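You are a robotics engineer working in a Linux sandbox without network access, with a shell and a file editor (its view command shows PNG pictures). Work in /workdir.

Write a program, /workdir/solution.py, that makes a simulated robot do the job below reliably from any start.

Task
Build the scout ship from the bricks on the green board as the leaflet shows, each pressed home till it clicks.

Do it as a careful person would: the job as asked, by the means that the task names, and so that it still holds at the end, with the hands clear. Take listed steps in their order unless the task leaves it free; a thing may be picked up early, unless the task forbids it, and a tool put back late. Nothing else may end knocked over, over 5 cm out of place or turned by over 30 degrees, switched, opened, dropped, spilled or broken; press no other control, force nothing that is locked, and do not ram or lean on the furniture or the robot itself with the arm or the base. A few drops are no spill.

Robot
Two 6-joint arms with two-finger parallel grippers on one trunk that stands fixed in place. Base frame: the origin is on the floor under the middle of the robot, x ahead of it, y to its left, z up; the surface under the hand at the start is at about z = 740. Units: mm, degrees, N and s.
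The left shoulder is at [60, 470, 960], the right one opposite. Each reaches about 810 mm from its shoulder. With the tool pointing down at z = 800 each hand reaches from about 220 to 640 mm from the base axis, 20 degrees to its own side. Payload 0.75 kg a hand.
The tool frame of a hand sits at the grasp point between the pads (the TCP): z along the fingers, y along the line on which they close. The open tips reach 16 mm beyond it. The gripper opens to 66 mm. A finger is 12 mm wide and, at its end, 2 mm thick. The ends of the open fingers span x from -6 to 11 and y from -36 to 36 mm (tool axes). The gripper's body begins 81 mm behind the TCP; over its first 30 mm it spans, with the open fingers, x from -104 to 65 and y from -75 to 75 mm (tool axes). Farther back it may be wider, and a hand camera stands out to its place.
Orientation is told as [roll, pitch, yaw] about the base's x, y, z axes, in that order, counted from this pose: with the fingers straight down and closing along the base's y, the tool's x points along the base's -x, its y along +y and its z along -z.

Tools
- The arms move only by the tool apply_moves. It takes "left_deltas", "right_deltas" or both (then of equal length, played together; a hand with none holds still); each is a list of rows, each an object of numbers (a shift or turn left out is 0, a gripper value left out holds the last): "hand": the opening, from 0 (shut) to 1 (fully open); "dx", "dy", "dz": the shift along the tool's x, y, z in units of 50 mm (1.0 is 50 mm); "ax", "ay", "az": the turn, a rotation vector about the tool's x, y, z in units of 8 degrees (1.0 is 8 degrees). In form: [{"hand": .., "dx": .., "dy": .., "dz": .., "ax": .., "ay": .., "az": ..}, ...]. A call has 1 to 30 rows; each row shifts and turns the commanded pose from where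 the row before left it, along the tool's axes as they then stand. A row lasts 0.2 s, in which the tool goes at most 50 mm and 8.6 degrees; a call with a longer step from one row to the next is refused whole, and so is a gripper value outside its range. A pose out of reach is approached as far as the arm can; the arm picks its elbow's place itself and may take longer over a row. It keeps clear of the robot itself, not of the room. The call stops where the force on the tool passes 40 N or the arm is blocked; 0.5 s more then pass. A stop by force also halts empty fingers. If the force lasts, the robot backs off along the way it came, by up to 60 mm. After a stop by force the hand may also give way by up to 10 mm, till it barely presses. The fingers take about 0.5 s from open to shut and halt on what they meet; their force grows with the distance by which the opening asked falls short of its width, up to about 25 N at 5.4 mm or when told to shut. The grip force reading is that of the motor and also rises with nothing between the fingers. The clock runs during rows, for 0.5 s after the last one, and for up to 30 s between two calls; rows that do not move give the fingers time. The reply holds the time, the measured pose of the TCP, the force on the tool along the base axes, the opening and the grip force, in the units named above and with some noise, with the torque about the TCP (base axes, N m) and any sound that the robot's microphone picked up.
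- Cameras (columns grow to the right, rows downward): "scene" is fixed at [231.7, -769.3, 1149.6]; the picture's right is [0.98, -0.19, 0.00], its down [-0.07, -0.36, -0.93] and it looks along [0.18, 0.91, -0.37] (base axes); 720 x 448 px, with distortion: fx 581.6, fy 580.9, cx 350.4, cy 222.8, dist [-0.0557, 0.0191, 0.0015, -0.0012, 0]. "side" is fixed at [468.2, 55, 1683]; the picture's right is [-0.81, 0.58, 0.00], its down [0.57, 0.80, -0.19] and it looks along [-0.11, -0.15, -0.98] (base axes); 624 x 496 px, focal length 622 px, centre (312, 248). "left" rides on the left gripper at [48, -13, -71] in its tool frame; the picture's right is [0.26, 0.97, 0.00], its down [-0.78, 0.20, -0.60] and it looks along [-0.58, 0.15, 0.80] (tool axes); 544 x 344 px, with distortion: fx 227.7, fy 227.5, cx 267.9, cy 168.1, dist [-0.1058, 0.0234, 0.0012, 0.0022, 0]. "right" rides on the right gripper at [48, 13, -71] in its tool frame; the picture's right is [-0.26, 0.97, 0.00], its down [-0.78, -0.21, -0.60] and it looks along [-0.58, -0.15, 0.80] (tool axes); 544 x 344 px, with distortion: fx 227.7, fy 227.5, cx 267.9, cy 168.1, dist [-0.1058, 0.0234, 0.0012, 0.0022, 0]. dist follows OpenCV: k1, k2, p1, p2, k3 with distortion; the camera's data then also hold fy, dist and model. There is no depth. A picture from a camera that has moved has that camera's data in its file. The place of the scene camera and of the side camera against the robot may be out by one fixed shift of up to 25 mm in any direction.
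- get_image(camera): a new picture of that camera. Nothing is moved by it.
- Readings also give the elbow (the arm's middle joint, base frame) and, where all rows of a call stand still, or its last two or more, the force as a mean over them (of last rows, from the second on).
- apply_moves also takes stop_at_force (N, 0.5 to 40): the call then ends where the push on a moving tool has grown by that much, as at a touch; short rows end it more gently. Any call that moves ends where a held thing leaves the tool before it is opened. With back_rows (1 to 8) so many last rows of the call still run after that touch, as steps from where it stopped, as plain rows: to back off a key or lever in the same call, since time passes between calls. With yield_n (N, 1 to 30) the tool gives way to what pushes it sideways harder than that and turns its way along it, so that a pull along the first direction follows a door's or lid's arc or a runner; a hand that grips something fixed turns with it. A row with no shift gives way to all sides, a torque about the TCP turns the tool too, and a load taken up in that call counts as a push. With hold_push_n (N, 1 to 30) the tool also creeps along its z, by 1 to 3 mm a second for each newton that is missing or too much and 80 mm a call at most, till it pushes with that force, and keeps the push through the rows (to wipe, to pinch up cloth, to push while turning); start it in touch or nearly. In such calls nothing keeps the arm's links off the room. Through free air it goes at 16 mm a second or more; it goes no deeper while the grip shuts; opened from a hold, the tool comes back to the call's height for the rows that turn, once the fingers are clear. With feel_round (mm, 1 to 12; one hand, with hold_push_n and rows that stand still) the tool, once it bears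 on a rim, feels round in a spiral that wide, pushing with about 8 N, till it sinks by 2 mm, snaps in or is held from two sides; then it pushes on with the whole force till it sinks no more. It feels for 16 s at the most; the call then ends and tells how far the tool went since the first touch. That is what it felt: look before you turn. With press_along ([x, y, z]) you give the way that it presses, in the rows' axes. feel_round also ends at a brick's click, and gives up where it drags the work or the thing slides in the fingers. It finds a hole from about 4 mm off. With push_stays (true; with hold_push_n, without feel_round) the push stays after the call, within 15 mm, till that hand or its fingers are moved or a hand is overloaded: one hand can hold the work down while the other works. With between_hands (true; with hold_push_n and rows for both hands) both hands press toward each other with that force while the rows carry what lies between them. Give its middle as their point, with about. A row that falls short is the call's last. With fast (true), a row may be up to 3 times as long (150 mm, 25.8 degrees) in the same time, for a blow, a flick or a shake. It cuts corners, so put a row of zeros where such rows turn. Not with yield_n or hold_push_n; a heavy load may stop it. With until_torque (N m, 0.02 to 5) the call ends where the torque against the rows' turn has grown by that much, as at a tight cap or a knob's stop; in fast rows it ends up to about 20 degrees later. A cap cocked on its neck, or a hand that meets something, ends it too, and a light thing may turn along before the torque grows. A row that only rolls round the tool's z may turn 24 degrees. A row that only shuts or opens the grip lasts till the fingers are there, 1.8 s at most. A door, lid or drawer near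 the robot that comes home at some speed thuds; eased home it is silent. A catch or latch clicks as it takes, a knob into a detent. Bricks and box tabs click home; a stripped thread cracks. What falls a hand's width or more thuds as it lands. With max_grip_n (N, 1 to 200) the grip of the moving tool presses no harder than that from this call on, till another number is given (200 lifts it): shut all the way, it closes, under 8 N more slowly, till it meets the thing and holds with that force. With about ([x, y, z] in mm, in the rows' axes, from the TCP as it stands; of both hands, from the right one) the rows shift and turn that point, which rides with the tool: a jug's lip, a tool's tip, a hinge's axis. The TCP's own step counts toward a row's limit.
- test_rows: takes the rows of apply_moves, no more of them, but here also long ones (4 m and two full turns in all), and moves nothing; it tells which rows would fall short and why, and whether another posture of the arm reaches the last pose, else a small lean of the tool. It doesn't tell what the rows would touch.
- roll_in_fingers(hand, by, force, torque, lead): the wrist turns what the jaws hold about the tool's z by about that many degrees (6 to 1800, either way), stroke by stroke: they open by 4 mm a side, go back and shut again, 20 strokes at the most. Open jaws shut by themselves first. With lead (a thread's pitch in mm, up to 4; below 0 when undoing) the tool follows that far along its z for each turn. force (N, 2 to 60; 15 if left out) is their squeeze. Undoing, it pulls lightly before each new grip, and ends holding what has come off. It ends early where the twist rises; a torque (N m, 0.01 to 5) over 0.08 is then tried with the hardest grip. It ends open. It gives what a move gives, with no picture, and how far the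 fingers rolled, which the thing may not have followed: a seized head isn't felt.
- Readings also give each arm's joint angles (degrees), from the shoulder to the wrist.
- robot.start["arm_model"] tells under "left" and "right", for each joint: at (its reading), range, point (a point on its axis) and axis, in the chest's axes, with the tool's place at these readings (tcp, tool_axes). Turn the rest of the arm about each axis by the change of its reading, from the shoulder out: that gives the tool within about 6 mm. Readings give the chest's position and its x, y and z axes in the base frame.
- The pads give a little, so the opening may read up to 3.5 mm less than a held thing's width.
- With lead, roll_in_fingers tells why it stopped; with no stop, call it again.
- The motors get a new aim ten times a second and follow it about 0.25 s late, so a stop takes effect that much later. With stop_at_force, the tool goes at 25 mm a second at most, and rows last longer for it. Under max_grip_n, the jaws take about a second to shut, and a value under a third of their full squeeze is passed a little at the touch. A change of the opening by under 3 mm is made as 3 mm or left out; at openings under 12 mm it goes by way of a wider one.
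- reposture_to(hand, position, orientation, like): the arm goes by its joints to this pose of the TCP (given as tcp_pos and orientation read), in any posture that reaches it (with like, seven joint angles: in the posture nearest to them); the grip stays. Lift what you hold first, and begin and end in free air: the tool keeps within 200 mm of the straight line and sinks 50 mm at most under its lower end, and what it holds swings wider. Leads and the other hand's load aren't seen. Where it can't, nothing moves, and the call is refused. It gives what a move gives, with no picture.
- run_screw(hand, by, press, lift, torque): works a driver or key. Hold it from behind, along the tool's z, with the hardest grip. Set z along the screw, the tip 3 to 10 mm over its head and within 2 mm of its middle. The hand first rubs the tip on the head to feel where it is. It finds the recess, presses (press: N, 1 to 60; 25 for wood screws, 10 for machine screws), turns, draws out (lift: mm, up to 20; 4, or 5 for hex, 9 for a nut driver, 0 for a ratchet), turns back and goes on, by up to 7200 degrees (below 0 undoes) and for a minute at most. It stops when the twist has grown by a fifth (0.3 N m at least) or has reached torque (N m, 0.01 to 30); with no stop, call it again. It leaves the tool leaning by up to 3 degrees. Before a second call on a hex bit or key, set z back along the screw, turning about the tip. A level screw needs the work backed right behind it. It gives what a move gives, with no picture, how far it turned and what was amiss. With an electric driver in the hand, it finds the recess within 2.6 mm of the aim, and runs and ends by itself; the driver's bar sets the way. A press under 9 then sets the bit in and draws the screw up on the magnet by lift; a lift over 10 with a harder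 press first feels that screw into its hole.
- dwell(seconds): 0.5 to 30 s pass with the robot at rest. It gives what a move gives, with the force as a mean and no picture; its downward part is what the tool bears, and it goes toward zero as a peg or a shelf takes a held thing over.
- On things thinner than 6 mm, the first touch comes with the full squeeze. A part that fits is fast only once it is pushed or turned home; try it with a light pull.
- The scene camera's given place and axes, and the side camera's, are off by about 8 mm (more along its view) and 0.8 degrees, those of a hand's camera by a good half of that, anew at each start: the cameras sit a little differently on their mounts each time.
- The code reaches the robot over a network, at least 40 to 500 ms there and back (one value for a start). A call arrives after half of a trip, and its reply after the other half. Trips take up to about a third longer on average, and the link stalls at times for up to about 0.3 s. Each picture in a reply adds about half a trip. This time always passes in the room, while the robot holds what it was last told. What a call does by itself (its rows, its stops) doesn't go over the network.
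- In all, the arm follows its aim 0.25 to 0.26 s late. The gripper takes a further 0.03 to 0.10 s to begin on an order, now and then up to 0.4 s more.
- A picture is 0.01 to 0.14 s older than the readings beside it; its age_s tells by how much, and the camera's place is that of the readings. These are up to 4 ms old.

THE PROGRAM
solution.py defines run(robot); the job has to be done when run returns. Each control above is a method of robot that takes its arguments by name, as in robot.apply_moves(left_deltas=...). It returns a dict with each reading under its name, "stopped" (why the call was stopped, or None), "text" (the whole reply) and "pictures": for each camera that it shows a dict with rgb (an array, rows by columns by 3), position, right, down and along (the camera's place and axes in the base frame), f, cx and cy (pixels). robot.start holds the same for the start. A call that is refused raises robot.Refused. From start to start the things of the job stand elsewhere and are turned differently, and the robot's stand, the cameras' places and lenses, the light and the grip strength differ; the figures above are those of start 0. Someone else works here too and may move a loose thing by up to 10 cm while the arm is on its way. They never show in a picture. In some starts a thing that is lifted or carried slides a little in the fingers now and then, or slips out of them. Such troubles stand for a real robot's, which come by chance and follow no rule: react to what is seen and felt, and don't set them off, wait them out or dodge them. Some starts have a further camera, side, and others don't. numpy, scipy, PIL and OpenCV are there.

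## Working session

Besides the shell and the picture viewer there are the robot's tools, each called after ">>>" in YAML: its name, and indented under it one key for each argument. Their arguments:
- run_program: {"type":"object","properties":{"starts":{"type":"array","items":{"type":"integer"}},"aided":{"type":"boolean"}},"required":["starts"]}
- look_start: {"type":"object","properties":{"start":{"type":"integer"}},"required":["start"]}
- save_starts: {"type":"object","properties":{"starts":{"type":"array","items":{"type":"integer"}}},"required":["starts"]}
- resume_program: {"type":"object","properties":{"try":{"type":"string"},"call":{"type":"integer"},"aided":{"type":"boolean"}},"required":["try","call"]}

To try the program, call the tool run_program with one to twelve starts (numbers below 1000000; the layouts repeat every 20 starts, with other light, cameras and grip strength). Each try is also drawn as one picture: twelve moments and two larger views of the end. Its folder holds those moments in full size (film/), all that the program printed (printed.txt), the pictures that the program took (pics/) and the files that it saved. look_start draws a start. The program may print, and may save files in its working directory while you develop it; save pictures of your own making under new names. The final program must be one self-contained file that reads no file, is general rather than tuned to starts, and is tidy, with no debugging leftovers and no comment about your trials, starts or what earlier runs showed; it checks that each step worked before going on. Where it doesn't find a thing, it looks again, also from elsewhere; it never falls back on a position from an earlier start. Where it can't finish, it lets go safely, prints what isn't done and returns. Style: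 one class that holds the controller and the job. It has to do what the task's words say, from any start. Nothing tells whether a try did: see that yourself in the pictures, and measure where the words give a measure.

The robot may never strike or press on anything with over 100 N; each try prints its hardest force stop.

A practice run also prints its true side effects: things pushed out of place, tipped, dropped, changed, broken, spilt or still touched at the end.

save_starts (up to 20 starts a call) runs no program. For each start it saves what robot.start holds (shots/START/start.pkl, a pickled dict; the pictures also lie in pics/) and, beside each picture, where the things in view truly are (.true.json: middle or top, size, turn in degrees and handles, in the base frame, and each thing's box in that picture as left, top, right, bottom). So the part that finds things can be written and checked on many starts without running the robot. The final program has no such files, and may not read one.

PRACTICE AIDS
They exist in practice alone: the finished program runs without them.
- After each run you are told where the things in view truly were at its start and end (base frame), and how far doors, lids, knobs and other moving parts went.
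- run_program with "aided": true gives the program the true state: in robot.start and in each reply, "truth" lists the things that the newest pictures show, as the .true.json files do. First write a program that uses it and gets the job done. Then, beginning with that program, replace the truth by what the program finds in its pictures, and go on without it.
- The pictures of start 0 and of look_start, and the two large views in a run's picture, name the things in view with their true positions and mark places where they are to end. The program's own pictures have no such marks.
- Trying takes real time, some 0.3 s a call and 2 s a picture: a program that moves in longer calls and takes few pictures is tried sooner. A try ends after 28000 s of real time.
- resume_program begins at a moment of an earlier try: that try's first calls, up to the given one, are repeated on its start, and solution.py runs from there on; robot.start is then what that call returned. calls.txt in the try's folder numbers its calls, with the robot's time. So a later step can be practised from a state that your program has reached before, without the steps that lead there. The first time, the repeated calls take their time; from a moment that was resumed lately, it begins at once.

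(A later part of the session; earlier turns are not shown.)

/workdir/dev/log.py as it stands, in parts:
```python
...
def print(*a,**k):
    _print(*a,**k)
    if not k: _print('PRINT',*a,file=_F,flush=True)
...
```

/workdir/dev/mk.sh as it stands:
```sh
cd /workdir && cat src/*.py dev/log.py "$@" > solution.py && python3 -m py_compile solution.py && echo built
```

View /workdir/view/a.png

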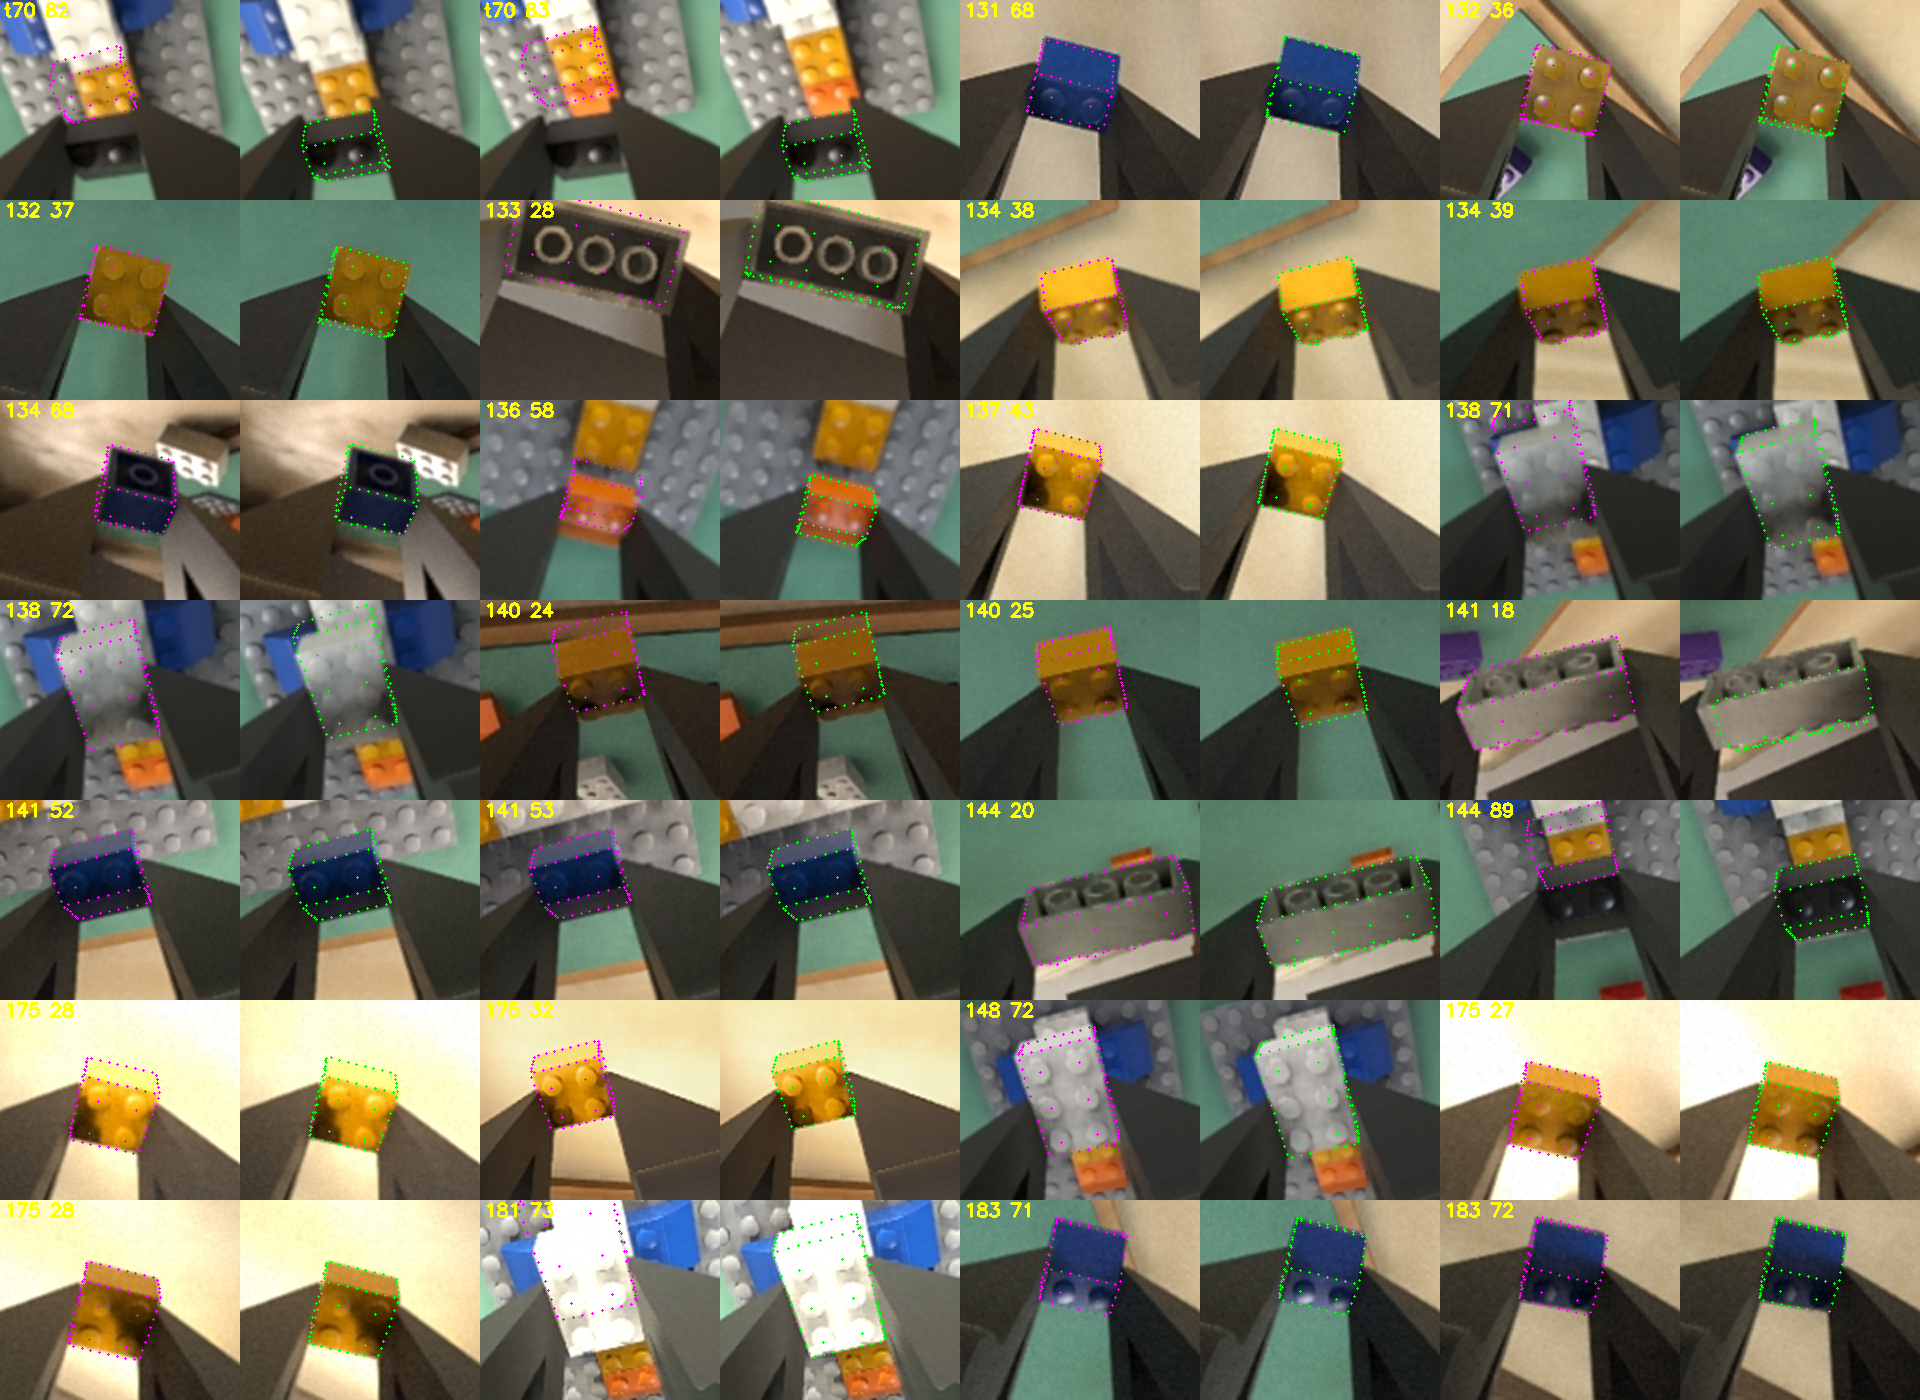

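```bash
cd /workdir; awk 'length>120' src/*.py; sh dev/mk.sh; rm -rf bak/src_059; cp -r src bak/src_059
```

```text
built
```

>>> run_program:
  starts: [189,190,191,192,193,194,195,196,197,198,199,200]

```text
start 189: the program ran to its end; ended at 649 s after 447 calls; force stops 1, the hardest at 40 N; side effects: none; picture: runs/059_start189/film.png
truly, at the start (base frame, mm): grey base plate middle [416.0, 116.0, 750.0], turned 161.0 degrees; white two-by-four brick middle [458.0, -17.0, 754.0], turned -91.0 degrees; yellow two-by-two brick middle [473.0, 215.0, 754.0], turned 149.0 degrees; orange two-by-two sloped brick middle [515.0, 5.0, 754.0], turned 125.0 degrees; blue two-by-two sloped brick middle [507.0, 262.0, 754.0], turned 12.0 degrees; blue two-by-two sloped brick middle [453.0, 47.0, 754.0], turned -122.0 degrees; white two-by-three brick middle [405.0, -16.0, 754.0], turned -88.0 degrees; black two-by-two sloped brick middle [509.0, 195.0, 754.0], turned 95.0 degrees; red two-by-two sloped brick middle [493.0, 47.0, 754.0], turned 147.0 degrees; purple two-by-two brick middle [406.0, 241.0, 754.0], turned -86.0 degrees; building board middle [480.0, 90.0, 744.0], turned -90.0 degrees
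truly, at the end (base frame, mm): grey base plate middle [409.0, 120.0, 750.0], turned 160.0 degrees; white two-by-four brick middle [394.0, 126.0, 757.0], turned 160.0 degrees; yellow two-by-two brick middle [417.0, 118.0, 757.0], turned 160.0 degrees; orange two-by-two sloped brick middle [432.0, 112.0, 757.0], turned -20.0 degrees; blue two-by-two sloped brick middle [389.0, 111.0, 757.0], turned -110.0 degrees; blue two-by-two sloped brick middle [400.0, 141.0, 757.0], turned 70.0 degrees; white two-by-three brick middle [391.0, 127.0, 766.0], turned 160.0 degrees; black two-by-two sloped brick middle [409.0, 120.0, 766.0], turned -20.0 degrees; red two-by-two sloped brick middle [387.0, 129.0, 776.0], turned -20.0 degrees; purple two-by-two brick middle [405.0, 241.0, 754.0], turned -86.0 degrees; building board middle [479.0, 90.0, 744.0], turned -90.0 degrees
The scout ship is built.

start 190: the program ran to its end; ended at 659 s after 494 calls; force stops 0; side effects: none; picture: runs/059_start190/film.png
truly, at the start (base frame, mm): grey base plate middle [378.0, -1.0, 750.0], turned 142.0 degrees; white two-by-four brick middle [457.0, -156.0, 754.0], turned 41.0 degrees; yellow two-by-two brick middle [313.0, 130.0, 748.0], turned 7.0 degrees; orange two-by-two sloped brick middle [399.0, -118.0, 754.0], turned -39.0 degrees; blue two-by-two sloped brick middle [426.0, 177.0, 746.0], turned 66.0 degrees; blue two-by-two sloped brick middle [428.0, -74.0, 754.0], turned -114.0 degrees; white two-by-three brick middle [355.0, -166.0, 754.0], turned -88.0 degrees; black two-by-two sloped brick middle [336.0, -80.0, 754.0], turned 138.0 degrees; red two-by-two sloped brick middle [377.0, -77.0, 754.0], turned -146.0 degrees; building board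 middle [430.0, -60.0, 744.0], turned -90.0 degrees; purple two-by-two brick middle [356.0, 91.0, 754.0], turned -86.0 degrees; scout ship leaflet middle [664.0, -112.0, 873.0], turned -88.0 degrees
truly, at the end (base frame, mm): grey base plate middle [359.0, 2.0, 750.0], turned 139.0 degrees; white two-by-four brick middle [347.0, 13.0, 757.0], turned -41.0 degrees; yellow two-by-two brick middle [365.0, -3.0, 757.0], turned -131.0 degrees; orange two-by-two sloped brick middle [377.0, -13.0, 757.0], turned -41.0 degrees; blue two-by-two sloped brick middle [336.0, 1.0, 757.0], turned -131.0 degrees; blue two-by-two sloped brick middle [357.0, 25.0, 757.0], turned 49.0 degrees; white two-by-three brick middle [344.0, 15.0, 766.0], turned 139.0 degrees; black two-by-two sloped brick middle [359.0, 2.0, 766.0], turned -41.0 degrees; red two-by-two sloped brick middle [341.0, 18.0, 776.0], turned -41.0 degrees; purple two-by-two brick middle [355.0, 90.0, 754.0], turned -86.0 degrees
blue brick: the left hand was stopped on its way
The scout ship is built.

start 191: the program ran to its end; ended at 965 s after 730 calls; force stops 1, the hardest at 41 N; side effects: none; picture: runs/059_start191/film.png
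truly, at the start (base frame, mm): grey base plate middle [387.0, 13.0, 750.0], turned 178.0 degrees; white two-by-four brick middle [327.0, -167.0, 754.0], turned 73.0 degrees; yellow two-by-two brick middle [379.0, 164.0, 746.0], turned -8.0 degrees; orange two-by-two sloped brick middle [440.0, -143.0, 754.0], turned 78.0 degrees; blue two-by-two sloped brick middle [531.0, 67.0, 754.0], turned -60.0 degrees; blue two-by-two sloped brick middle [480.0, -137.0, 754.0], turned -118.0 degrees; white two-by-three brick middle [317.0, -50.0, 751.0], turned -55.0 degrees; black two-by-two sloped brick middle [458.0, -173.0, 754.0], turned -8.0 degrees; red two-by-two sloped brick middle [483.0, -94.0, 754.0], turned -162.0 degrees; building board middle [430.0, -60.0, 744.0], turned -90.0 degrees; purple two-by-two brick middle [356.0, 90.0, 754.0], turned -86.0 degrees; scout ship leaflet middle [699.0, -146.0, 873.0], turned -99.0 degrees
truly, at the end (base frame, mm): grey base plate middle [375.0, 18.0, 750.0], turned 177.0 degrees; white two-by-four brick middle [359.0, 18.0, 757.0], turned 177.0 degrees; yellow two-by-two brick middle [383.0, 17.0, 757.0], turned -93.0 degrees; orange two-by-two sloped brick middle [399.0, 16.0, 757.0], turned -3.0 degrees; blue two-by-two sloped brick middle [358.0, 2.0, 757.0], turned -93.0 degrees; blue two-by-two sloped brick middle [360.0, 34.0, 757.0], turned 87.0 degrees; white two-by-three brick middle [355.0, 19.0, 766.0], turned 177.0 degrees; black two-by-two sloped brick middle [375.0, 18.0, 766.0], turned -3.0 degrees; red two-by-two sloped brick middle [351.0, 19.0, 776.0], turned -3.0 degrees; purple two-by-two brick middle [356.0, 90.0, 754.0], turned -86.0 degrees
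The scout ship is built.

start 192: the program ran to its end; ended at 657 s after 478 calls; force stops 1, the hardest at 41 N; side effects: none; picture: runs/059_start192/film.png
truly, at the start (base frame, mm): grey base plate middle [393.0, 37.0, 750.0], turned -89.0 degrees; white two-by-four brick middle [454.0, -58.0, 754.0], turned -78.0 degrees; yellow two-by-two brick middle [363.0, 239.0, 751.0], turned -153.0 degrees; orange two-by-two sloped brick middle [411.0, 117.0, 754.0], turned 162.0 degrees; blue two-by-two sloped brick middle [444.0, 280.0, 746.0], turned -84.0 degrees; blue two-by-two sloped brick middle [377.0, 102.0, 754.0], turned -76.0 degrees; white two-by-three brick middle [310.0, 12.0, 746.0], turned 68.0 degrees; black two-by-two sloped brick middle [448.0, 149.0, 754.0], turned -171.0 degrees; red two-by-two sloped brick middle [457.0, 3.0, 754.0], turned 74.0 degrees; building board middle [442.0, 37.0, 744.0], turned -90.0 degrees; purple two-by-two brick middle [368.0, 187.0, 754.0], turned -86.0 degrees; scout ship leaflet middle [691.0, 1.0, 873.0], turned -92.0 degrees
truly, at the end (base frame, mm): grey base plate middle [383.0, 37.0, 750.0], turned -90.0 degrees; white two-by-four brick middle [383.0, 21.0, 757.0], turned -90.0 degrees; yellow two-by-two brick middle [383.0, 45.0, 757.0], turned 0.0 degrees; orange two-by-two sloped brick middle [383.0, 61.0, 757.0], turned 90.0 degrees; blue two-by-two sloped brick middle [399.0, 21.0, 757.0], turned 0.0 degrees; blue two-by-two sloped brick middle [367.0, 20.0, 757.0], turned -180.0 degrees; white two-by-three brick middle [383.0, 17.0, 766.0], turned -90.0 degrees; black two-by-two sloped brick middle [383.0, 37.0, 766.0], turned 90.0 degrees; red two-by-two sloped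 brick middle [383.0, 13.0, 776.0], turned 90.0 degrees; purple two-by-two brick middle [368.0, 188.0, 754.0], turned -86.0 degrees
The scout ship is built.

start 193: the program ran to its end; ended at 873 s after 580 calls; force stops 0; side effects: none; picture: runs/059_start193/film.png
truly, at the start (base frame, mm): grey base plate middle [381.0, -10.0, 750.0], turned -89.0 degrees; white two-by-four brick middle [316.0, 70.0, 751.0], turned -130.0 degrees; yellow two-by-two brick middle [392.0, 134.0, 754.0], turned -168.0 degrees; orange two-by-two sloped brick middle [448.0, -94.0, 754.0], turned 32.0 degrees; blue two-by-two sloped brick middle [434.0, 261.0, 746.0], turned 55.0 degrees; blue two-by-two sloped brick middle [363.0, 54.0, 754.0], turned 65.0 degrees; white two-by-three brick middle [311.0, -105.0, 746.0], turned -88.0 degrees; black two-by-two sloped brick middle [459.0, 95.0, 754.0], turned 95.0 degrees; red two-by-two sloped brick middle [406.0, 66.0, 754.0], turned -89.0 degrees; purple two-by-two brick middle [356.0, 140.0, 754.0], turned -86.0 degrees; building board middle [430.0, -10.0, 744.0], turned -90.0 degrees
truly, at the end (base frame, mm): grey base plate middle [383.0, -18.0, 750.0], turned -91.0 degrees; white two-by-four brick middle [383.0, -34.0, 757.0], turned 89.0 degrees; yellow two-by-two brick middle [383.0, -10.0, 757.0], turned -91.0 degrees; orange two-by-two sloped brick middle [383.0, 6.0, 757.0], turned 89.0 degrees; blue two-by-two sloped brick middle [399.0, -34.0, 757.0], turned -1.0 degrees; blue two-by-two sloped brick middle [367.0, -34.0, 757.0], turned 179.0 degrees; white two-by-three brick middle [383.0, -38.0, 766.0], turned -91.0 degrees; black two-by-two sloped brick middle [383.0, -18.0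, 766.0], turned 89.0 degrees; red two-by-two sloped brick middle [383.0, -42.0, 776.0], turned 89.0 degrees; purple two-by-two brick middle [356.0, 140.0, 754.0], turned -86.0 degrees
orange brick: the plate isn't where it was
The scout ship is built.

start 194: the program ran to its end; ended at 812 s after 531 calls; force stops 1, the hardest at 41 N; side effects: none; picture: runs/059_start194/film.png
truly, at the start (base frame, mm): grey base plate middle [298.0, -170.0, 750.0], turned -134.0 degrees; white two-by-four brick middle [241.0, -265.0, 754.0], turned -136.0 degrees; yellow two-by-two brick middle [399.0, 3.0, 754.0], turned -55.0 degrees; orange two-by-two sloped brick middle [360.0, -190.0, 754.0], turned 86.0 degrees; blue two-by-two sloped brick middle [325.0, -11.0, 743.0], turned -158.0 degrees; blue two-by-two sloped brick middle [418.0, -197.0, 754.0], turned -51.0 degrees; white two-by-three brick middle [306.0, -69.0, 750.0], turned -3.0 degrees; black two-by-two sloped brick middle [427.0, -152.0, 754.0], turned 50.0 degrees; red two-by-two sloped brick middle [346.0, -235.0, 754.0], turned -133.0 degrees; purple two-by-two brick middle [386.0, -46.0, 754.0], turned -131.0 degrees; scout ship leaflet middle [487.0, -395.0, 873.0], turned -137.0 degrees; building board middle [332.0, -205.0, 744.0], turned -135.0 degrees
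truly, at the end (base frame, mm): grey base plate middle [297.0, -167.0, 750.0], turned -137.0 degrees; white two-by-four brick middle [285.0, -178.0, 757.0], turned -137.0 degrees; yellow two-by-two brick middle [302.0, -162.0, 757.0], turned -47.0 degrees; orange two-by-two sloped brick middle [314.0, -151.0, 757.0], turned 43.0 degrees; blue two-by-two sloped brick middle [296.0, -190.0, 757.0], turned -47.0 degrees; blue two-by-two sloped brick middle [274.0, -167.0, 757.0], turned 133.0 degrees; white two-by-three brick middle [282.0, -181.0, 766.0], turned 43.0 degrees; black two-by-two sloped brick middle [297.0, -167.0, 766.0], turned 43.0 degrees; red two-by-two sloped brick middle [279.0, -184.0, 776.0], turned 44.0 degrees; scout ship leaflet middle [487.0, -395.0, 873.0], turned -137.0 degrees; building board middle [332.0, -204.0, 744.0], turned -135.0 degrees; purple two-by-two brick middle [387.0, -45.0, 754.0], turned -131.0 degrees
The scout ship is built.

start 195: the program ran to its end; ended at 1022 s after 615 calls; force stops 0; side effects: none; picture: runs/059_start195/film.png
truly, at the start (base frame, mm): grey base plate middle [407.0, -71.0, 750.0], turned -38.0 degrees; white two-by-four brick middle [462.0, -176.0, 754.0], turned 31.0 degrees; yellow two-by-two brick middle [412.0, 188.0, 746.0], turned 35.0 degrees; orange two-by-two sloped brick middle [509.0, -59.0, 754.0], turned 88.0 degrees; blue two-by-two sloped brick middle [463.0, 90.0, 754.0], turned -83.0 degrees; blue two-by-two sloped brick middle [519.0, -107.0, 754.0], turned -101.0 degrees; white two-by-three brick middle [474.0, 32.0, 754.0], turned -151.0 degrees; black two-by-two sloped brick middle [422.0, 50.0, 754.0], turned 11.0 degrees; red two-by-two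 sloped brick middle [512.0, -143.0, 754.0], turned -92.0 degrees; building board middle [480.0, -60.0, 744.0], turned -90.0 degrees; purple two-by-two brick middle [406.0, 90.0, 754.0], turned -86.0 degrees
truly, at the end (base frame, mm): grey base plate middle [419.0, -63.0, 750.0], turned -36.0 degrees; white two-by-four brick middle [406.0, -53.0, 757.0], turned -36.0 degrees; yellow two-by-two brick middle [426.0, -67.0, 757.0], turned 144.0 degrees; orange two-by-two sloped brick middle [439.0, -77.0, 757.0], turned -36.0 degrees; blue two-by-two sloped brick middle [397.0, -66.0, 757.0], turned -126.0 degrees; blue two-by-two sloped brick middle [416.0, -40.0, 757.0], turned 54.0 degrees; white two-by-three brick middle [403.0, -51.0, 766.0], turned 144.0 degrees; black two-by-two sloped brick middle [419.0, -63.0, 766.0], turned -36.0 degrees; red two-by-two sloped brick middle [400.0, -49.0, 776.0], turned -36.0 degrees; purple two-by-two brick middle [406.0, 91.0, 754.0], turned -86.0 degrees
white brick: it can't be gripped where it lies
white brick: it can't be gripped where it lies
The scout ship is built.

start 196: the program ran to its end; ended at 919 s after 633 calls; force stops 3, the hardest at 46 N; side effects: none; picture: runs/059_start196/film.png
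truly, at the start (base frame, mm): grey base plate middle [331.0, 90.0, 750.0], turned -89.0 degrees; white two-by-four brick middle [394.0, -17.0, 754.0], turned -44.0 degrees; yellow two-by-two brick middle [427.0, 342.0, 746.0], turned 150.0 degrees; orange two-by-two sloped brick middle [388.0, 93.0, 754.0], turned 7.0 degrees; blue two-by-two sloped brick middle [324.0, 283.0, 754.0], turned -159.0 degrees; blue two-by-two sloped brick middle [434.0, 73.0, 754.0], turned 35.0 degrees; white two-by-three brick middle [257.0, -31.0, 748.0], turned -79.0 degrees; black two-by-two sloped brick middle [309.0, 182.0, 754.0], turned 174.0 degrees; red two-by-two sloped brick middle [376.0, 27.0, 754.0], turned -4.0 degrees; building board middle [380.0, 90.0, 744.0], turned -90.0 degrees; purple two-by-two brick middle [306.0, 240.0, 754.0], turned -86.0 degrees; scout ship leaflet middle [652.0, 141.0, 873.0], turned -80.0 degrees
truly, at the end (base frame, mm): grey base plate middle [330.0, 83.0, 750.0], turned -89.0 degrees; white two-by-four brick middle [330.0, 67.0, 757.0], turned -89.0 degrees; yellow two-by-two brick middle [330.0, 91.0, 757.0], turned -179.0 degrees; orange two-by-two sloped brick middle [330.0, 107.0, 757.0], turned 91.0 degrees; blue two-by-two sloped brick middle [346.0, 68.0, 757.0], turned 1.0 degrees; blue two-by-two sloped brick middle [314.0, 67.0, 757.0], turned -179.0 degrees; white two-by-three brick middle [330.0, 63.0, 766.0], turned 91.0 degrees; black two-by-two sloped brick middle [330.0, 83.0, 766.0], turned 91.0 degrees; red two-by-two sloped brick middle [330.0, 59.0, 776.0], turned 91.0 degrees; purple two-by-two brick middle [306.0, 237.0, 754.0], turned -86.0 degrees; building board middle [381.0, 87.0, 744.0], turned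 -90.0 degrees
The scout ship is built.

start 197: the program ran to its end; ended at 716 s after 537 calls; force stops 2, the hardest at 42 N; side effects: none; picture: runs/059_start197/film.png
truly, at the start (base frame, mm): grey base plate middle [381.0, -10.0, 750.0], turned -89.0 degrees; white two-by-four brick middle [317.0, -95.0, 751.0], turned 57.0 degrees; yellow two-by-two brick middle [438.0, 227.0, 746.0], turned -130.0 degrees; orange two-by-two sloped brick middle [426.0, -81.0, 754.0], turned 67.0 degrees; blue two-by-two sloped brick middle [334.0, 195.0, 750.0], turned 99.0 degrees; blue two-by-two sloped brick middle [485.0, 76.0, 754.0], turned 19.0 degrees; white two-by-three brick middle [417.0, 81.0, 754.0], turned -104.0 degrees; black two-by-two sloped brick middle [304.0, 54.0, 748.0], turned -23.0 degrees; red two-by-two sloped brick middle [459.0, 33.0, 754.0], turned -79.0 degrees; building board middle [430.0, -10.0, 744.0], turned -90.0 degrees; purple two-by-two brick middle [356.0, 140.0, 754.0], turned -86.0 degrees; scout ship leaflet middle [680.0, -113.0, 873.0], turned -96.0 degrees
truly, at the end (base frame, mm): grey base plate middle [381.0, -7.0, 750.0], turned -88.0 degrees; white two-by-four brick middle [382.0, -23.0, 757.0], turned -88.0 degrees; yellow two-by-two brick middle [381.0, 1.0, 757.0], turned 92.0 degrees; orange two-by-two sloped brick middle [380.0, 17.0, 757.0], turned 92.0 degrees; blue two-by-two sloped brick middle [398.0, -22.0, 757.0], turned 2.0 degrees; blue two-by-two sloped brick middle [366.0, -23.0, 757.0], turned -178.0 degrees; white two-by-three brick middle [382.0, -27.0, 766.0], turned -88.0 degrees; black two-by-two sloped brick middle [381.0, -7.0, 766.0], turned 92.0 degrees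; red two-by-two sloped brick middle [382.0, -31.0, 776.0], turned 92.0 degrees; purple two-by-two brick middle [356.0, 140.0, 754.0], turned -86.0 degrees
The scout ship is built.

start 198: the program ran to its end; ended at 643 s after 448 calls; force stops 0; side effects: none; picture: runs/059_start198/film.png
truly, at the start (base frame, mm): grey base plate middle [341.0, -37.0, 750.0], turned -14.0 degrees; white two-by-four brick middle [358.0, -217.0, 754.0], turned -91.0 degrees; yellow two-by-two brick middle [302.0, 144.0, 746.0], turned 110.0 degrees; orange two-by-two sloped brick middle [442.0, -155.0, 754.0], turned -28.0 degrees; blue two-by-two sloped brick middle [427.0, 139.0, 746.0], turned 12.0 degrees; blue two-by-two sloped brick middle [330.0, -127.0, 754.0], turned 52.0 degrees; white two-by-three brick middle [302.0, -182.0, 754.0], turned -25.0 degrees; black two-by-two sloped brick middle [409.0, -5.0, 754.0], turned 95.0 degrees; red two-by-two sloped brick middle [394.0, -189.0, 754.0], turned 24.0 degrees; purple two-by-two brick middle [306.0, 40.0, 754.0], turned -86.0 degrees; building board middle [380.0, -110.0, 744.0], turned -90.0 degrees; scout ship leaflet middle [657.0, -133.0, 873.0], turned -103.0 degrees
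truly, at the end (base frame, mm): grey base plate middle [338.0, -38.0, 750.0], turned -16.0 degrees; white two-by-four brick middle [322.0, -34.0, 757.0], turned -16.0 degrees; yellow two-by-two brick middle [345.0, -40.0, 757.0], turned 164.0 degrees; orange two-by-two sloped brick middle [361.0, -45.0, 757.0], turned -17.0 degrees; blue two-by-two sloped brick middle [318.0, -49.0, 757.0], turned -106.0 degrees; blue two-by-two sloped brick middle [327.0, -18.0, 757.0], turned 74.0 degrees; white two-by-three brick middle [318.0, -32.0, 766.0], turned 164.0 degrees; black two-by-two sloped brick middle [338.0, -38.0, 766.0], turned -16.0 degrees; red two-by-two sloped brick middle [315.0, -31.0, 776.0], turned -16.0 degrees; building board middle [380.0, -110.0, 744.0], turned -90.0 degrees; purple two-by-two brick middle [306.0, 41.0, 754.0], turned -86.0 degrees
The scout ship is built.

start 199: the program ran to its end; ended at 809 s after 507 calls; force stops 0; side effects: none; picture: runs/059_start199/film.png
truly, at the start (base frame, mm): grey base plate middle [381.0, -10.0, 750.0], turned -89.0 degrees; white two-by-four brick middle [345.0, -106.0, 754.0], turned 160.0 degrees; yellow two-by-two brick middle [369.0, 200.0, 746.0], turned -105.0 degrees; orange two-by-two sloped brick middle [461.0, 59.0, 754.0], turned 55.0 degrees; blue two-by-two sloped brick middle [395.0, 241.0, 746.0], turned -51.0 degrees; blue two-by-two sloped brick middle [418.0, 62.0, 754.0], turned -114.0 degrees; white two-by-three brick middle [311.0, 7.0, 749.0], turned -129.0 degrees; black two-by-two sloped brick middle [439.0, -124.0, 754.0], turned -89.0 degrees; red two-by-two sloped brick middle [466.0, -23.0, 754.0], turned -178.0 degrees; purple two-by-two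 brick middle [356.0, 140.0, 754.0], turned -86.0 degrees; building board middle [430.0, -10.0, 744.0], turned -90.0 degrees; scout ship leaflet middle [702.0, -69.0, 873.0], turned -98.0 degrees
truly, at the end (base frame, mm): grey base plate middle [361.0, 2.0, 750.0], turned -87.0 degrees; white two-by-four brick middle [362.0, -14.0, 757.0], turned -87.0 degrees; yellow two-by-two brick middle [361.0, 10.0, 757.0], turned -86.0 degrees; orange two-by-two sloped brick middle [360.0, 26.0, 757.0], turned 93.0 degrees; blue two-by-two sloped brick middle [378.0, -13.0, 757.0], turned 3.0 degrees; blue two-by-two sloped brick middle [346.0, -14.0, 757.0], turned -177.0 degrees; white two-by-three brick middle [363.0, -17.0, 766.0], turned 93.0 degrees; black two-by-two sloped brick middle [361.0, 2.0, 766.0], turned 93.0 degrees; red two-by-two sloped brick middle [363.0, -21.0, 776.0], turned 93.0 degrees; purple two-by-two brick middle [356.0, 141.0, 754.0], turned -86.0 degrees
The scout ship is built.

start 200: the program ran to its end; ended at 786 s after 479 calls; force stops 0; side effects: none; picture: runs/059_start200/film.png
truly, at the start (base frame, mm): grey base plate middle [361.0, -111.0, 750.0], turned 82.0 degrees; white two-by-four brick middle [393.0, -221.0, 754.0], turned 28.0 degrees; yellow two-by-two brick middle [310.0, 10.0, 748.0], turned 104.0 degrees; orange two-by-two sloped brick middle [352.0, -30.0, 754.0], turned -170.0 degrees; blue two-by-two sloped brick middle [415.0, 157.0, 746.0], turned 103.0 degrees; blue two-by-two sloped brick middle [389.0, -29.0, 754.0], turned 103.0 degrees; white two-by-three brick middle [400.0, 8.0, 754.0], turned -159.0 degrees; black two-by-two sloped brick middle [445.0, -225.0, 754.0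], turned 122.0 degrees; red two-by-two sloped brick middle [467.0, -61.0, 754.0], turned 83.0 degrees; purple two-by-two brick middle [356.0, 40.0, 754.0], turned -86.0 degrees; building board middle [430.0, -110.0, 744.0], turned -90.0 degrees; scout ship leaflet middle [708.0, -94.0, 873.0], turned -92.0 degrees
truly, at the end (base frame, mm): grey base plate middle [355.0, -116.0, 750.0], turned 82.0 degrees; white two-by-four brick middle [353.0, -131.0, 757.0], turned 82.0 degrees; yellow two-by-two brick middle [356.0, -108.0, 757.0], turned 172.0 degrees; orange two-by-two sloped brick middle [358.0, -92.0, 757.0], turned 82.0 degrees; blue two-by-two sloped brick middle [368.0, -134.0, 757.0], turned -8.0 degrees; blue two-by-two sloped brick middle [337.0, -129.0, 757.0], turned 172.0 degrees; white two-by-three brick middle [352.0, -135.0, 766.0], turned 82.0 degrees; black two-by-two sloped brick middle [355.0, -116.0, 766.0], turned 82.0 degrees; red two-by-two sloped brick middle [351.0, -139.0, 776.0], turned 82.0 degrees; building board middle [430.0, -110.0, 744.0], turned -90.0 degrees; purple two-by-two brick middle [356.0, 40.0, 754.0], turned -86.0 degrees
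white brick: the right hand was stopped on its way
The scout ship is built.
```

```bash
cd /workdir; cat src/*.py > solution.py; python3 -m py_compile solution.py && cp solution.py bak/solution_059.py; grep -h "stopped\|heard" runs/059_*/o.txt | sed 's/.*\[//; s/row [0-9]*//; s/[0-9]* N//; s/left\|right//' | cut -c1-80 | sort | uniq -c; for s in 190 200; do grep -B3 "PRINT.*stopped" runs/059_start$s/o.txt | cut -c1-150; done; grep -n "PRINT\|=====\|TAKE\|  fit \|TIP\|SET_DOWN\|lifted" runs/059_start195/o.txt | awk '/===== white \[-20/,/===== black/' | cut -c1-170
```

```text
      1 'heard: click', 'stopped in  ( hand): the force on the tool passed its limit at 
     95 'heard: click']
      8 'stopped in  ( hand): the force on the tool passed its limit at  (the readings a
      2 'stopped in  ( hand): the held thing left the tool; the commanded pose is now th
      1 PRINT blue brick: the  hand was stopped on its way
      1 PRINT white brick: the  hand was stopped on its way
  view 54 t=368 l {'b': (33, 39), 'p': (52, 52)} [433.75 -58.63 -89.64 363.99   3.15 -39.17] 5
  grip 54 0 [-1.27  6.62  0.1 ] 15.0
    t=369 ['stopped in row 1 (left hand): the held thing left the tool; the commanded pose is now the measured one']
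PRINT blue brick: the left hand was stopped on its way
    fingers 0 15.6 z 754.18
    fingers 0 14.4 z 754.27
    t=594 ['stopped in row 4 (right hand): the held thing left the tool; the commanded pose is now the measured one']
PRINT white brick: the right hand was stopped on its way
400:===== white [-20.    0.    9.6] t=607
403:  fit white [477.72  33.43 752.92] (164, True, 0, -151, '2x3', 999)
404:  fit black [480.25  45.49 752.  ] None
405:PRINT white brick: it can't be gripped where it lies
412:  fit white [478.07  33.57 752.84] (160, True, 0, -151, '2x3', 999)
413:  fit black [480.25  45.49 752.  ] None
414:PRINT white brick: it can't be gripped where it lies
420:  fit white [478.07  33.42 752.92] (173, True, 0, -151, '2x3', 999)
421:TAKE t=667 white left cost 38 open 38 tooltilt 12 q [-45.  57.  54.  -4.  58.  16.] want [ -5.55   0.   -19.2   -9.42   9.42 -89.64]
428:  lifted True
431:SET_DOWN t=685
438:  fit white [314.91   2.1  744.7 ] (114, True, 0, 12, '2x3', 999)
439:TAKE t=708 white right cost 0 open 30 tooltilt 0 q [62. 52. 66. -1. 63. 49.] want [ -5.35   0.   -20.6    0.     0.     0.  ]
450:  lifted True
518:  lifted False
539:===== black [0.  0.  9.6] t=820
```

```bash
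cd /workdir; grep -n "PRINT\|=====\|TAKE\|  fit \|TIP\|SET_DOWN\|lifted" runs/059_start195/o.txt | head -24 | cut -c1-170; python3 -m pyflakes solution.py 2>&1 | head; python3 - <<'E'
import ast,re
s=open('/workdir/solution.py').read(); t=ast.parse(s)
names=[]
for n in ast.walk(t):
    if isinstance(n,ast.FunctionDef): names.append(n.name)
for n in t.body:
    if isinstance(n,ast.Assign): names+=[x.id for tg in n.targets for x in ast.walk(tg) if isinstance(x,ast.Name)]
print('unused',[n for n in names if len(re.findall(r'\b'+n+r'\b',s))<2])
for f in ast.walk(t):
    if isinstance(f,ast.FunctionDef):
        st={x.id for x in ast.walk(f) if isinstance(x,ast.Name) and isinstance(x.ctx,ast.Store)}|{a.arg for a in f.args.args}
        ld={x.id for x in ast.walk(f) if isinstance(x,ast.Name) and isinstance(x.ctx,ast.Load)}
        if st-ld-{'_','self'}: print(f.name,st-ld)
print(len(s.splitlines()),[n.name for n in t.body if isinstance(n,ast.ClassDef)],re.findall(r'open\(|pickle|global |truth',s))
E
```

```text
20:===== white [-16.   0.   0.] t=69
23:  fit white [ 465.98 -174.7   753.15] (92, True, 0, 31, '2x4', 134)
24:TAKE t=76 white right cost 0 open 30 tooltilt 0 q [36. 45. 78. -1. 58.  4.] want [ -5.35   0.   -20.6    0.     0.     0.  ]
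31:  lifted True
72:===== yellow [8. 0. 0.] t=128
75:  fit yellow [415.49 188.15 744.54] (135, True, 0, -144, '2x2', 999)
76:TAKE t=140 yellow left cost 19 open 30 tooltilt 0 q [-39.  38.  94.  -0.  49.  14.] want [ -4.55   0.   -19.3    0.01  -0.01 -90.  ]
83:  lifted True
86:SET_DOWN t=159
93:  fit yellow [318.36   0.49 744.78] (137, True, 0, 100, '2x2', 999)
94:TAKE t=183 yellow right cost 0 open 30 tooltilt 0 q [  62.   51.   69.   -1.   62. -129.] want [ -5.35   0.   -20.6    0.     0.     0.  ]
101:  lifted True
233:===== orange [24.  0.  0.] t=343
237:  fit orange [ 487.52 -103.97  753.16] (88, True, 0, 71, 'slope', 999)
238:  fit red [ 516.63 -140.87  754.02] (77, False, 9, -94, 'slope', 999)
239:  fit blue [ 523.41 -104.56  753.03] (92, True, 0, -100, 'slope', 999)
240:  fit white [ 516.36 -143.86  752.  ] None
241:TAKE t=353 orange right cost 2 open 30 tooltilt 0 q [ 41.  55.  57.  -1.  68. 148.] want [ -3.75   0.   -20.6    0.     0.   180.  ]
248:  lifted True
285:===== blue [-16.  16.   0.] t=413
288:  fit blue [ 523.55 -105.81  753.02] (72, True, 0, -101, 'slope', 999)
289:TAKE t=421 blue right cost 15 open 30 tooltilt 0 q [ 38.  63.  42.  -1.  76. 138.] want [ -5.35   0.   -20.6    0.     0.     0.  ]
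296:  lifted True
333:===== blue [-16. -16.   0.] t=472
python3.13: No module named pyflakes
unused ['run', '__init__']
2188 ['ShipBuilder'] []
```

```bash
cd /workdir; ls; wc -l solution.py src/*.py; cat src/*.py | diff - solution.py && echo same; ls runs | tail -5
```

```text
__pycache__
bak
dev
pics
runs
shots
solution.py
src
start0
view
  2188 solution.py
   122 src/a_geometry.py
   203 src/b_vision.py
   185 src/c_belief.py
   429 src/d_bricks.py
   160 src/e_room.py
  1089 src/f_job.py
  4376 total
same
059_start196
059_start197
059_start198
059_start199
059_start200
```

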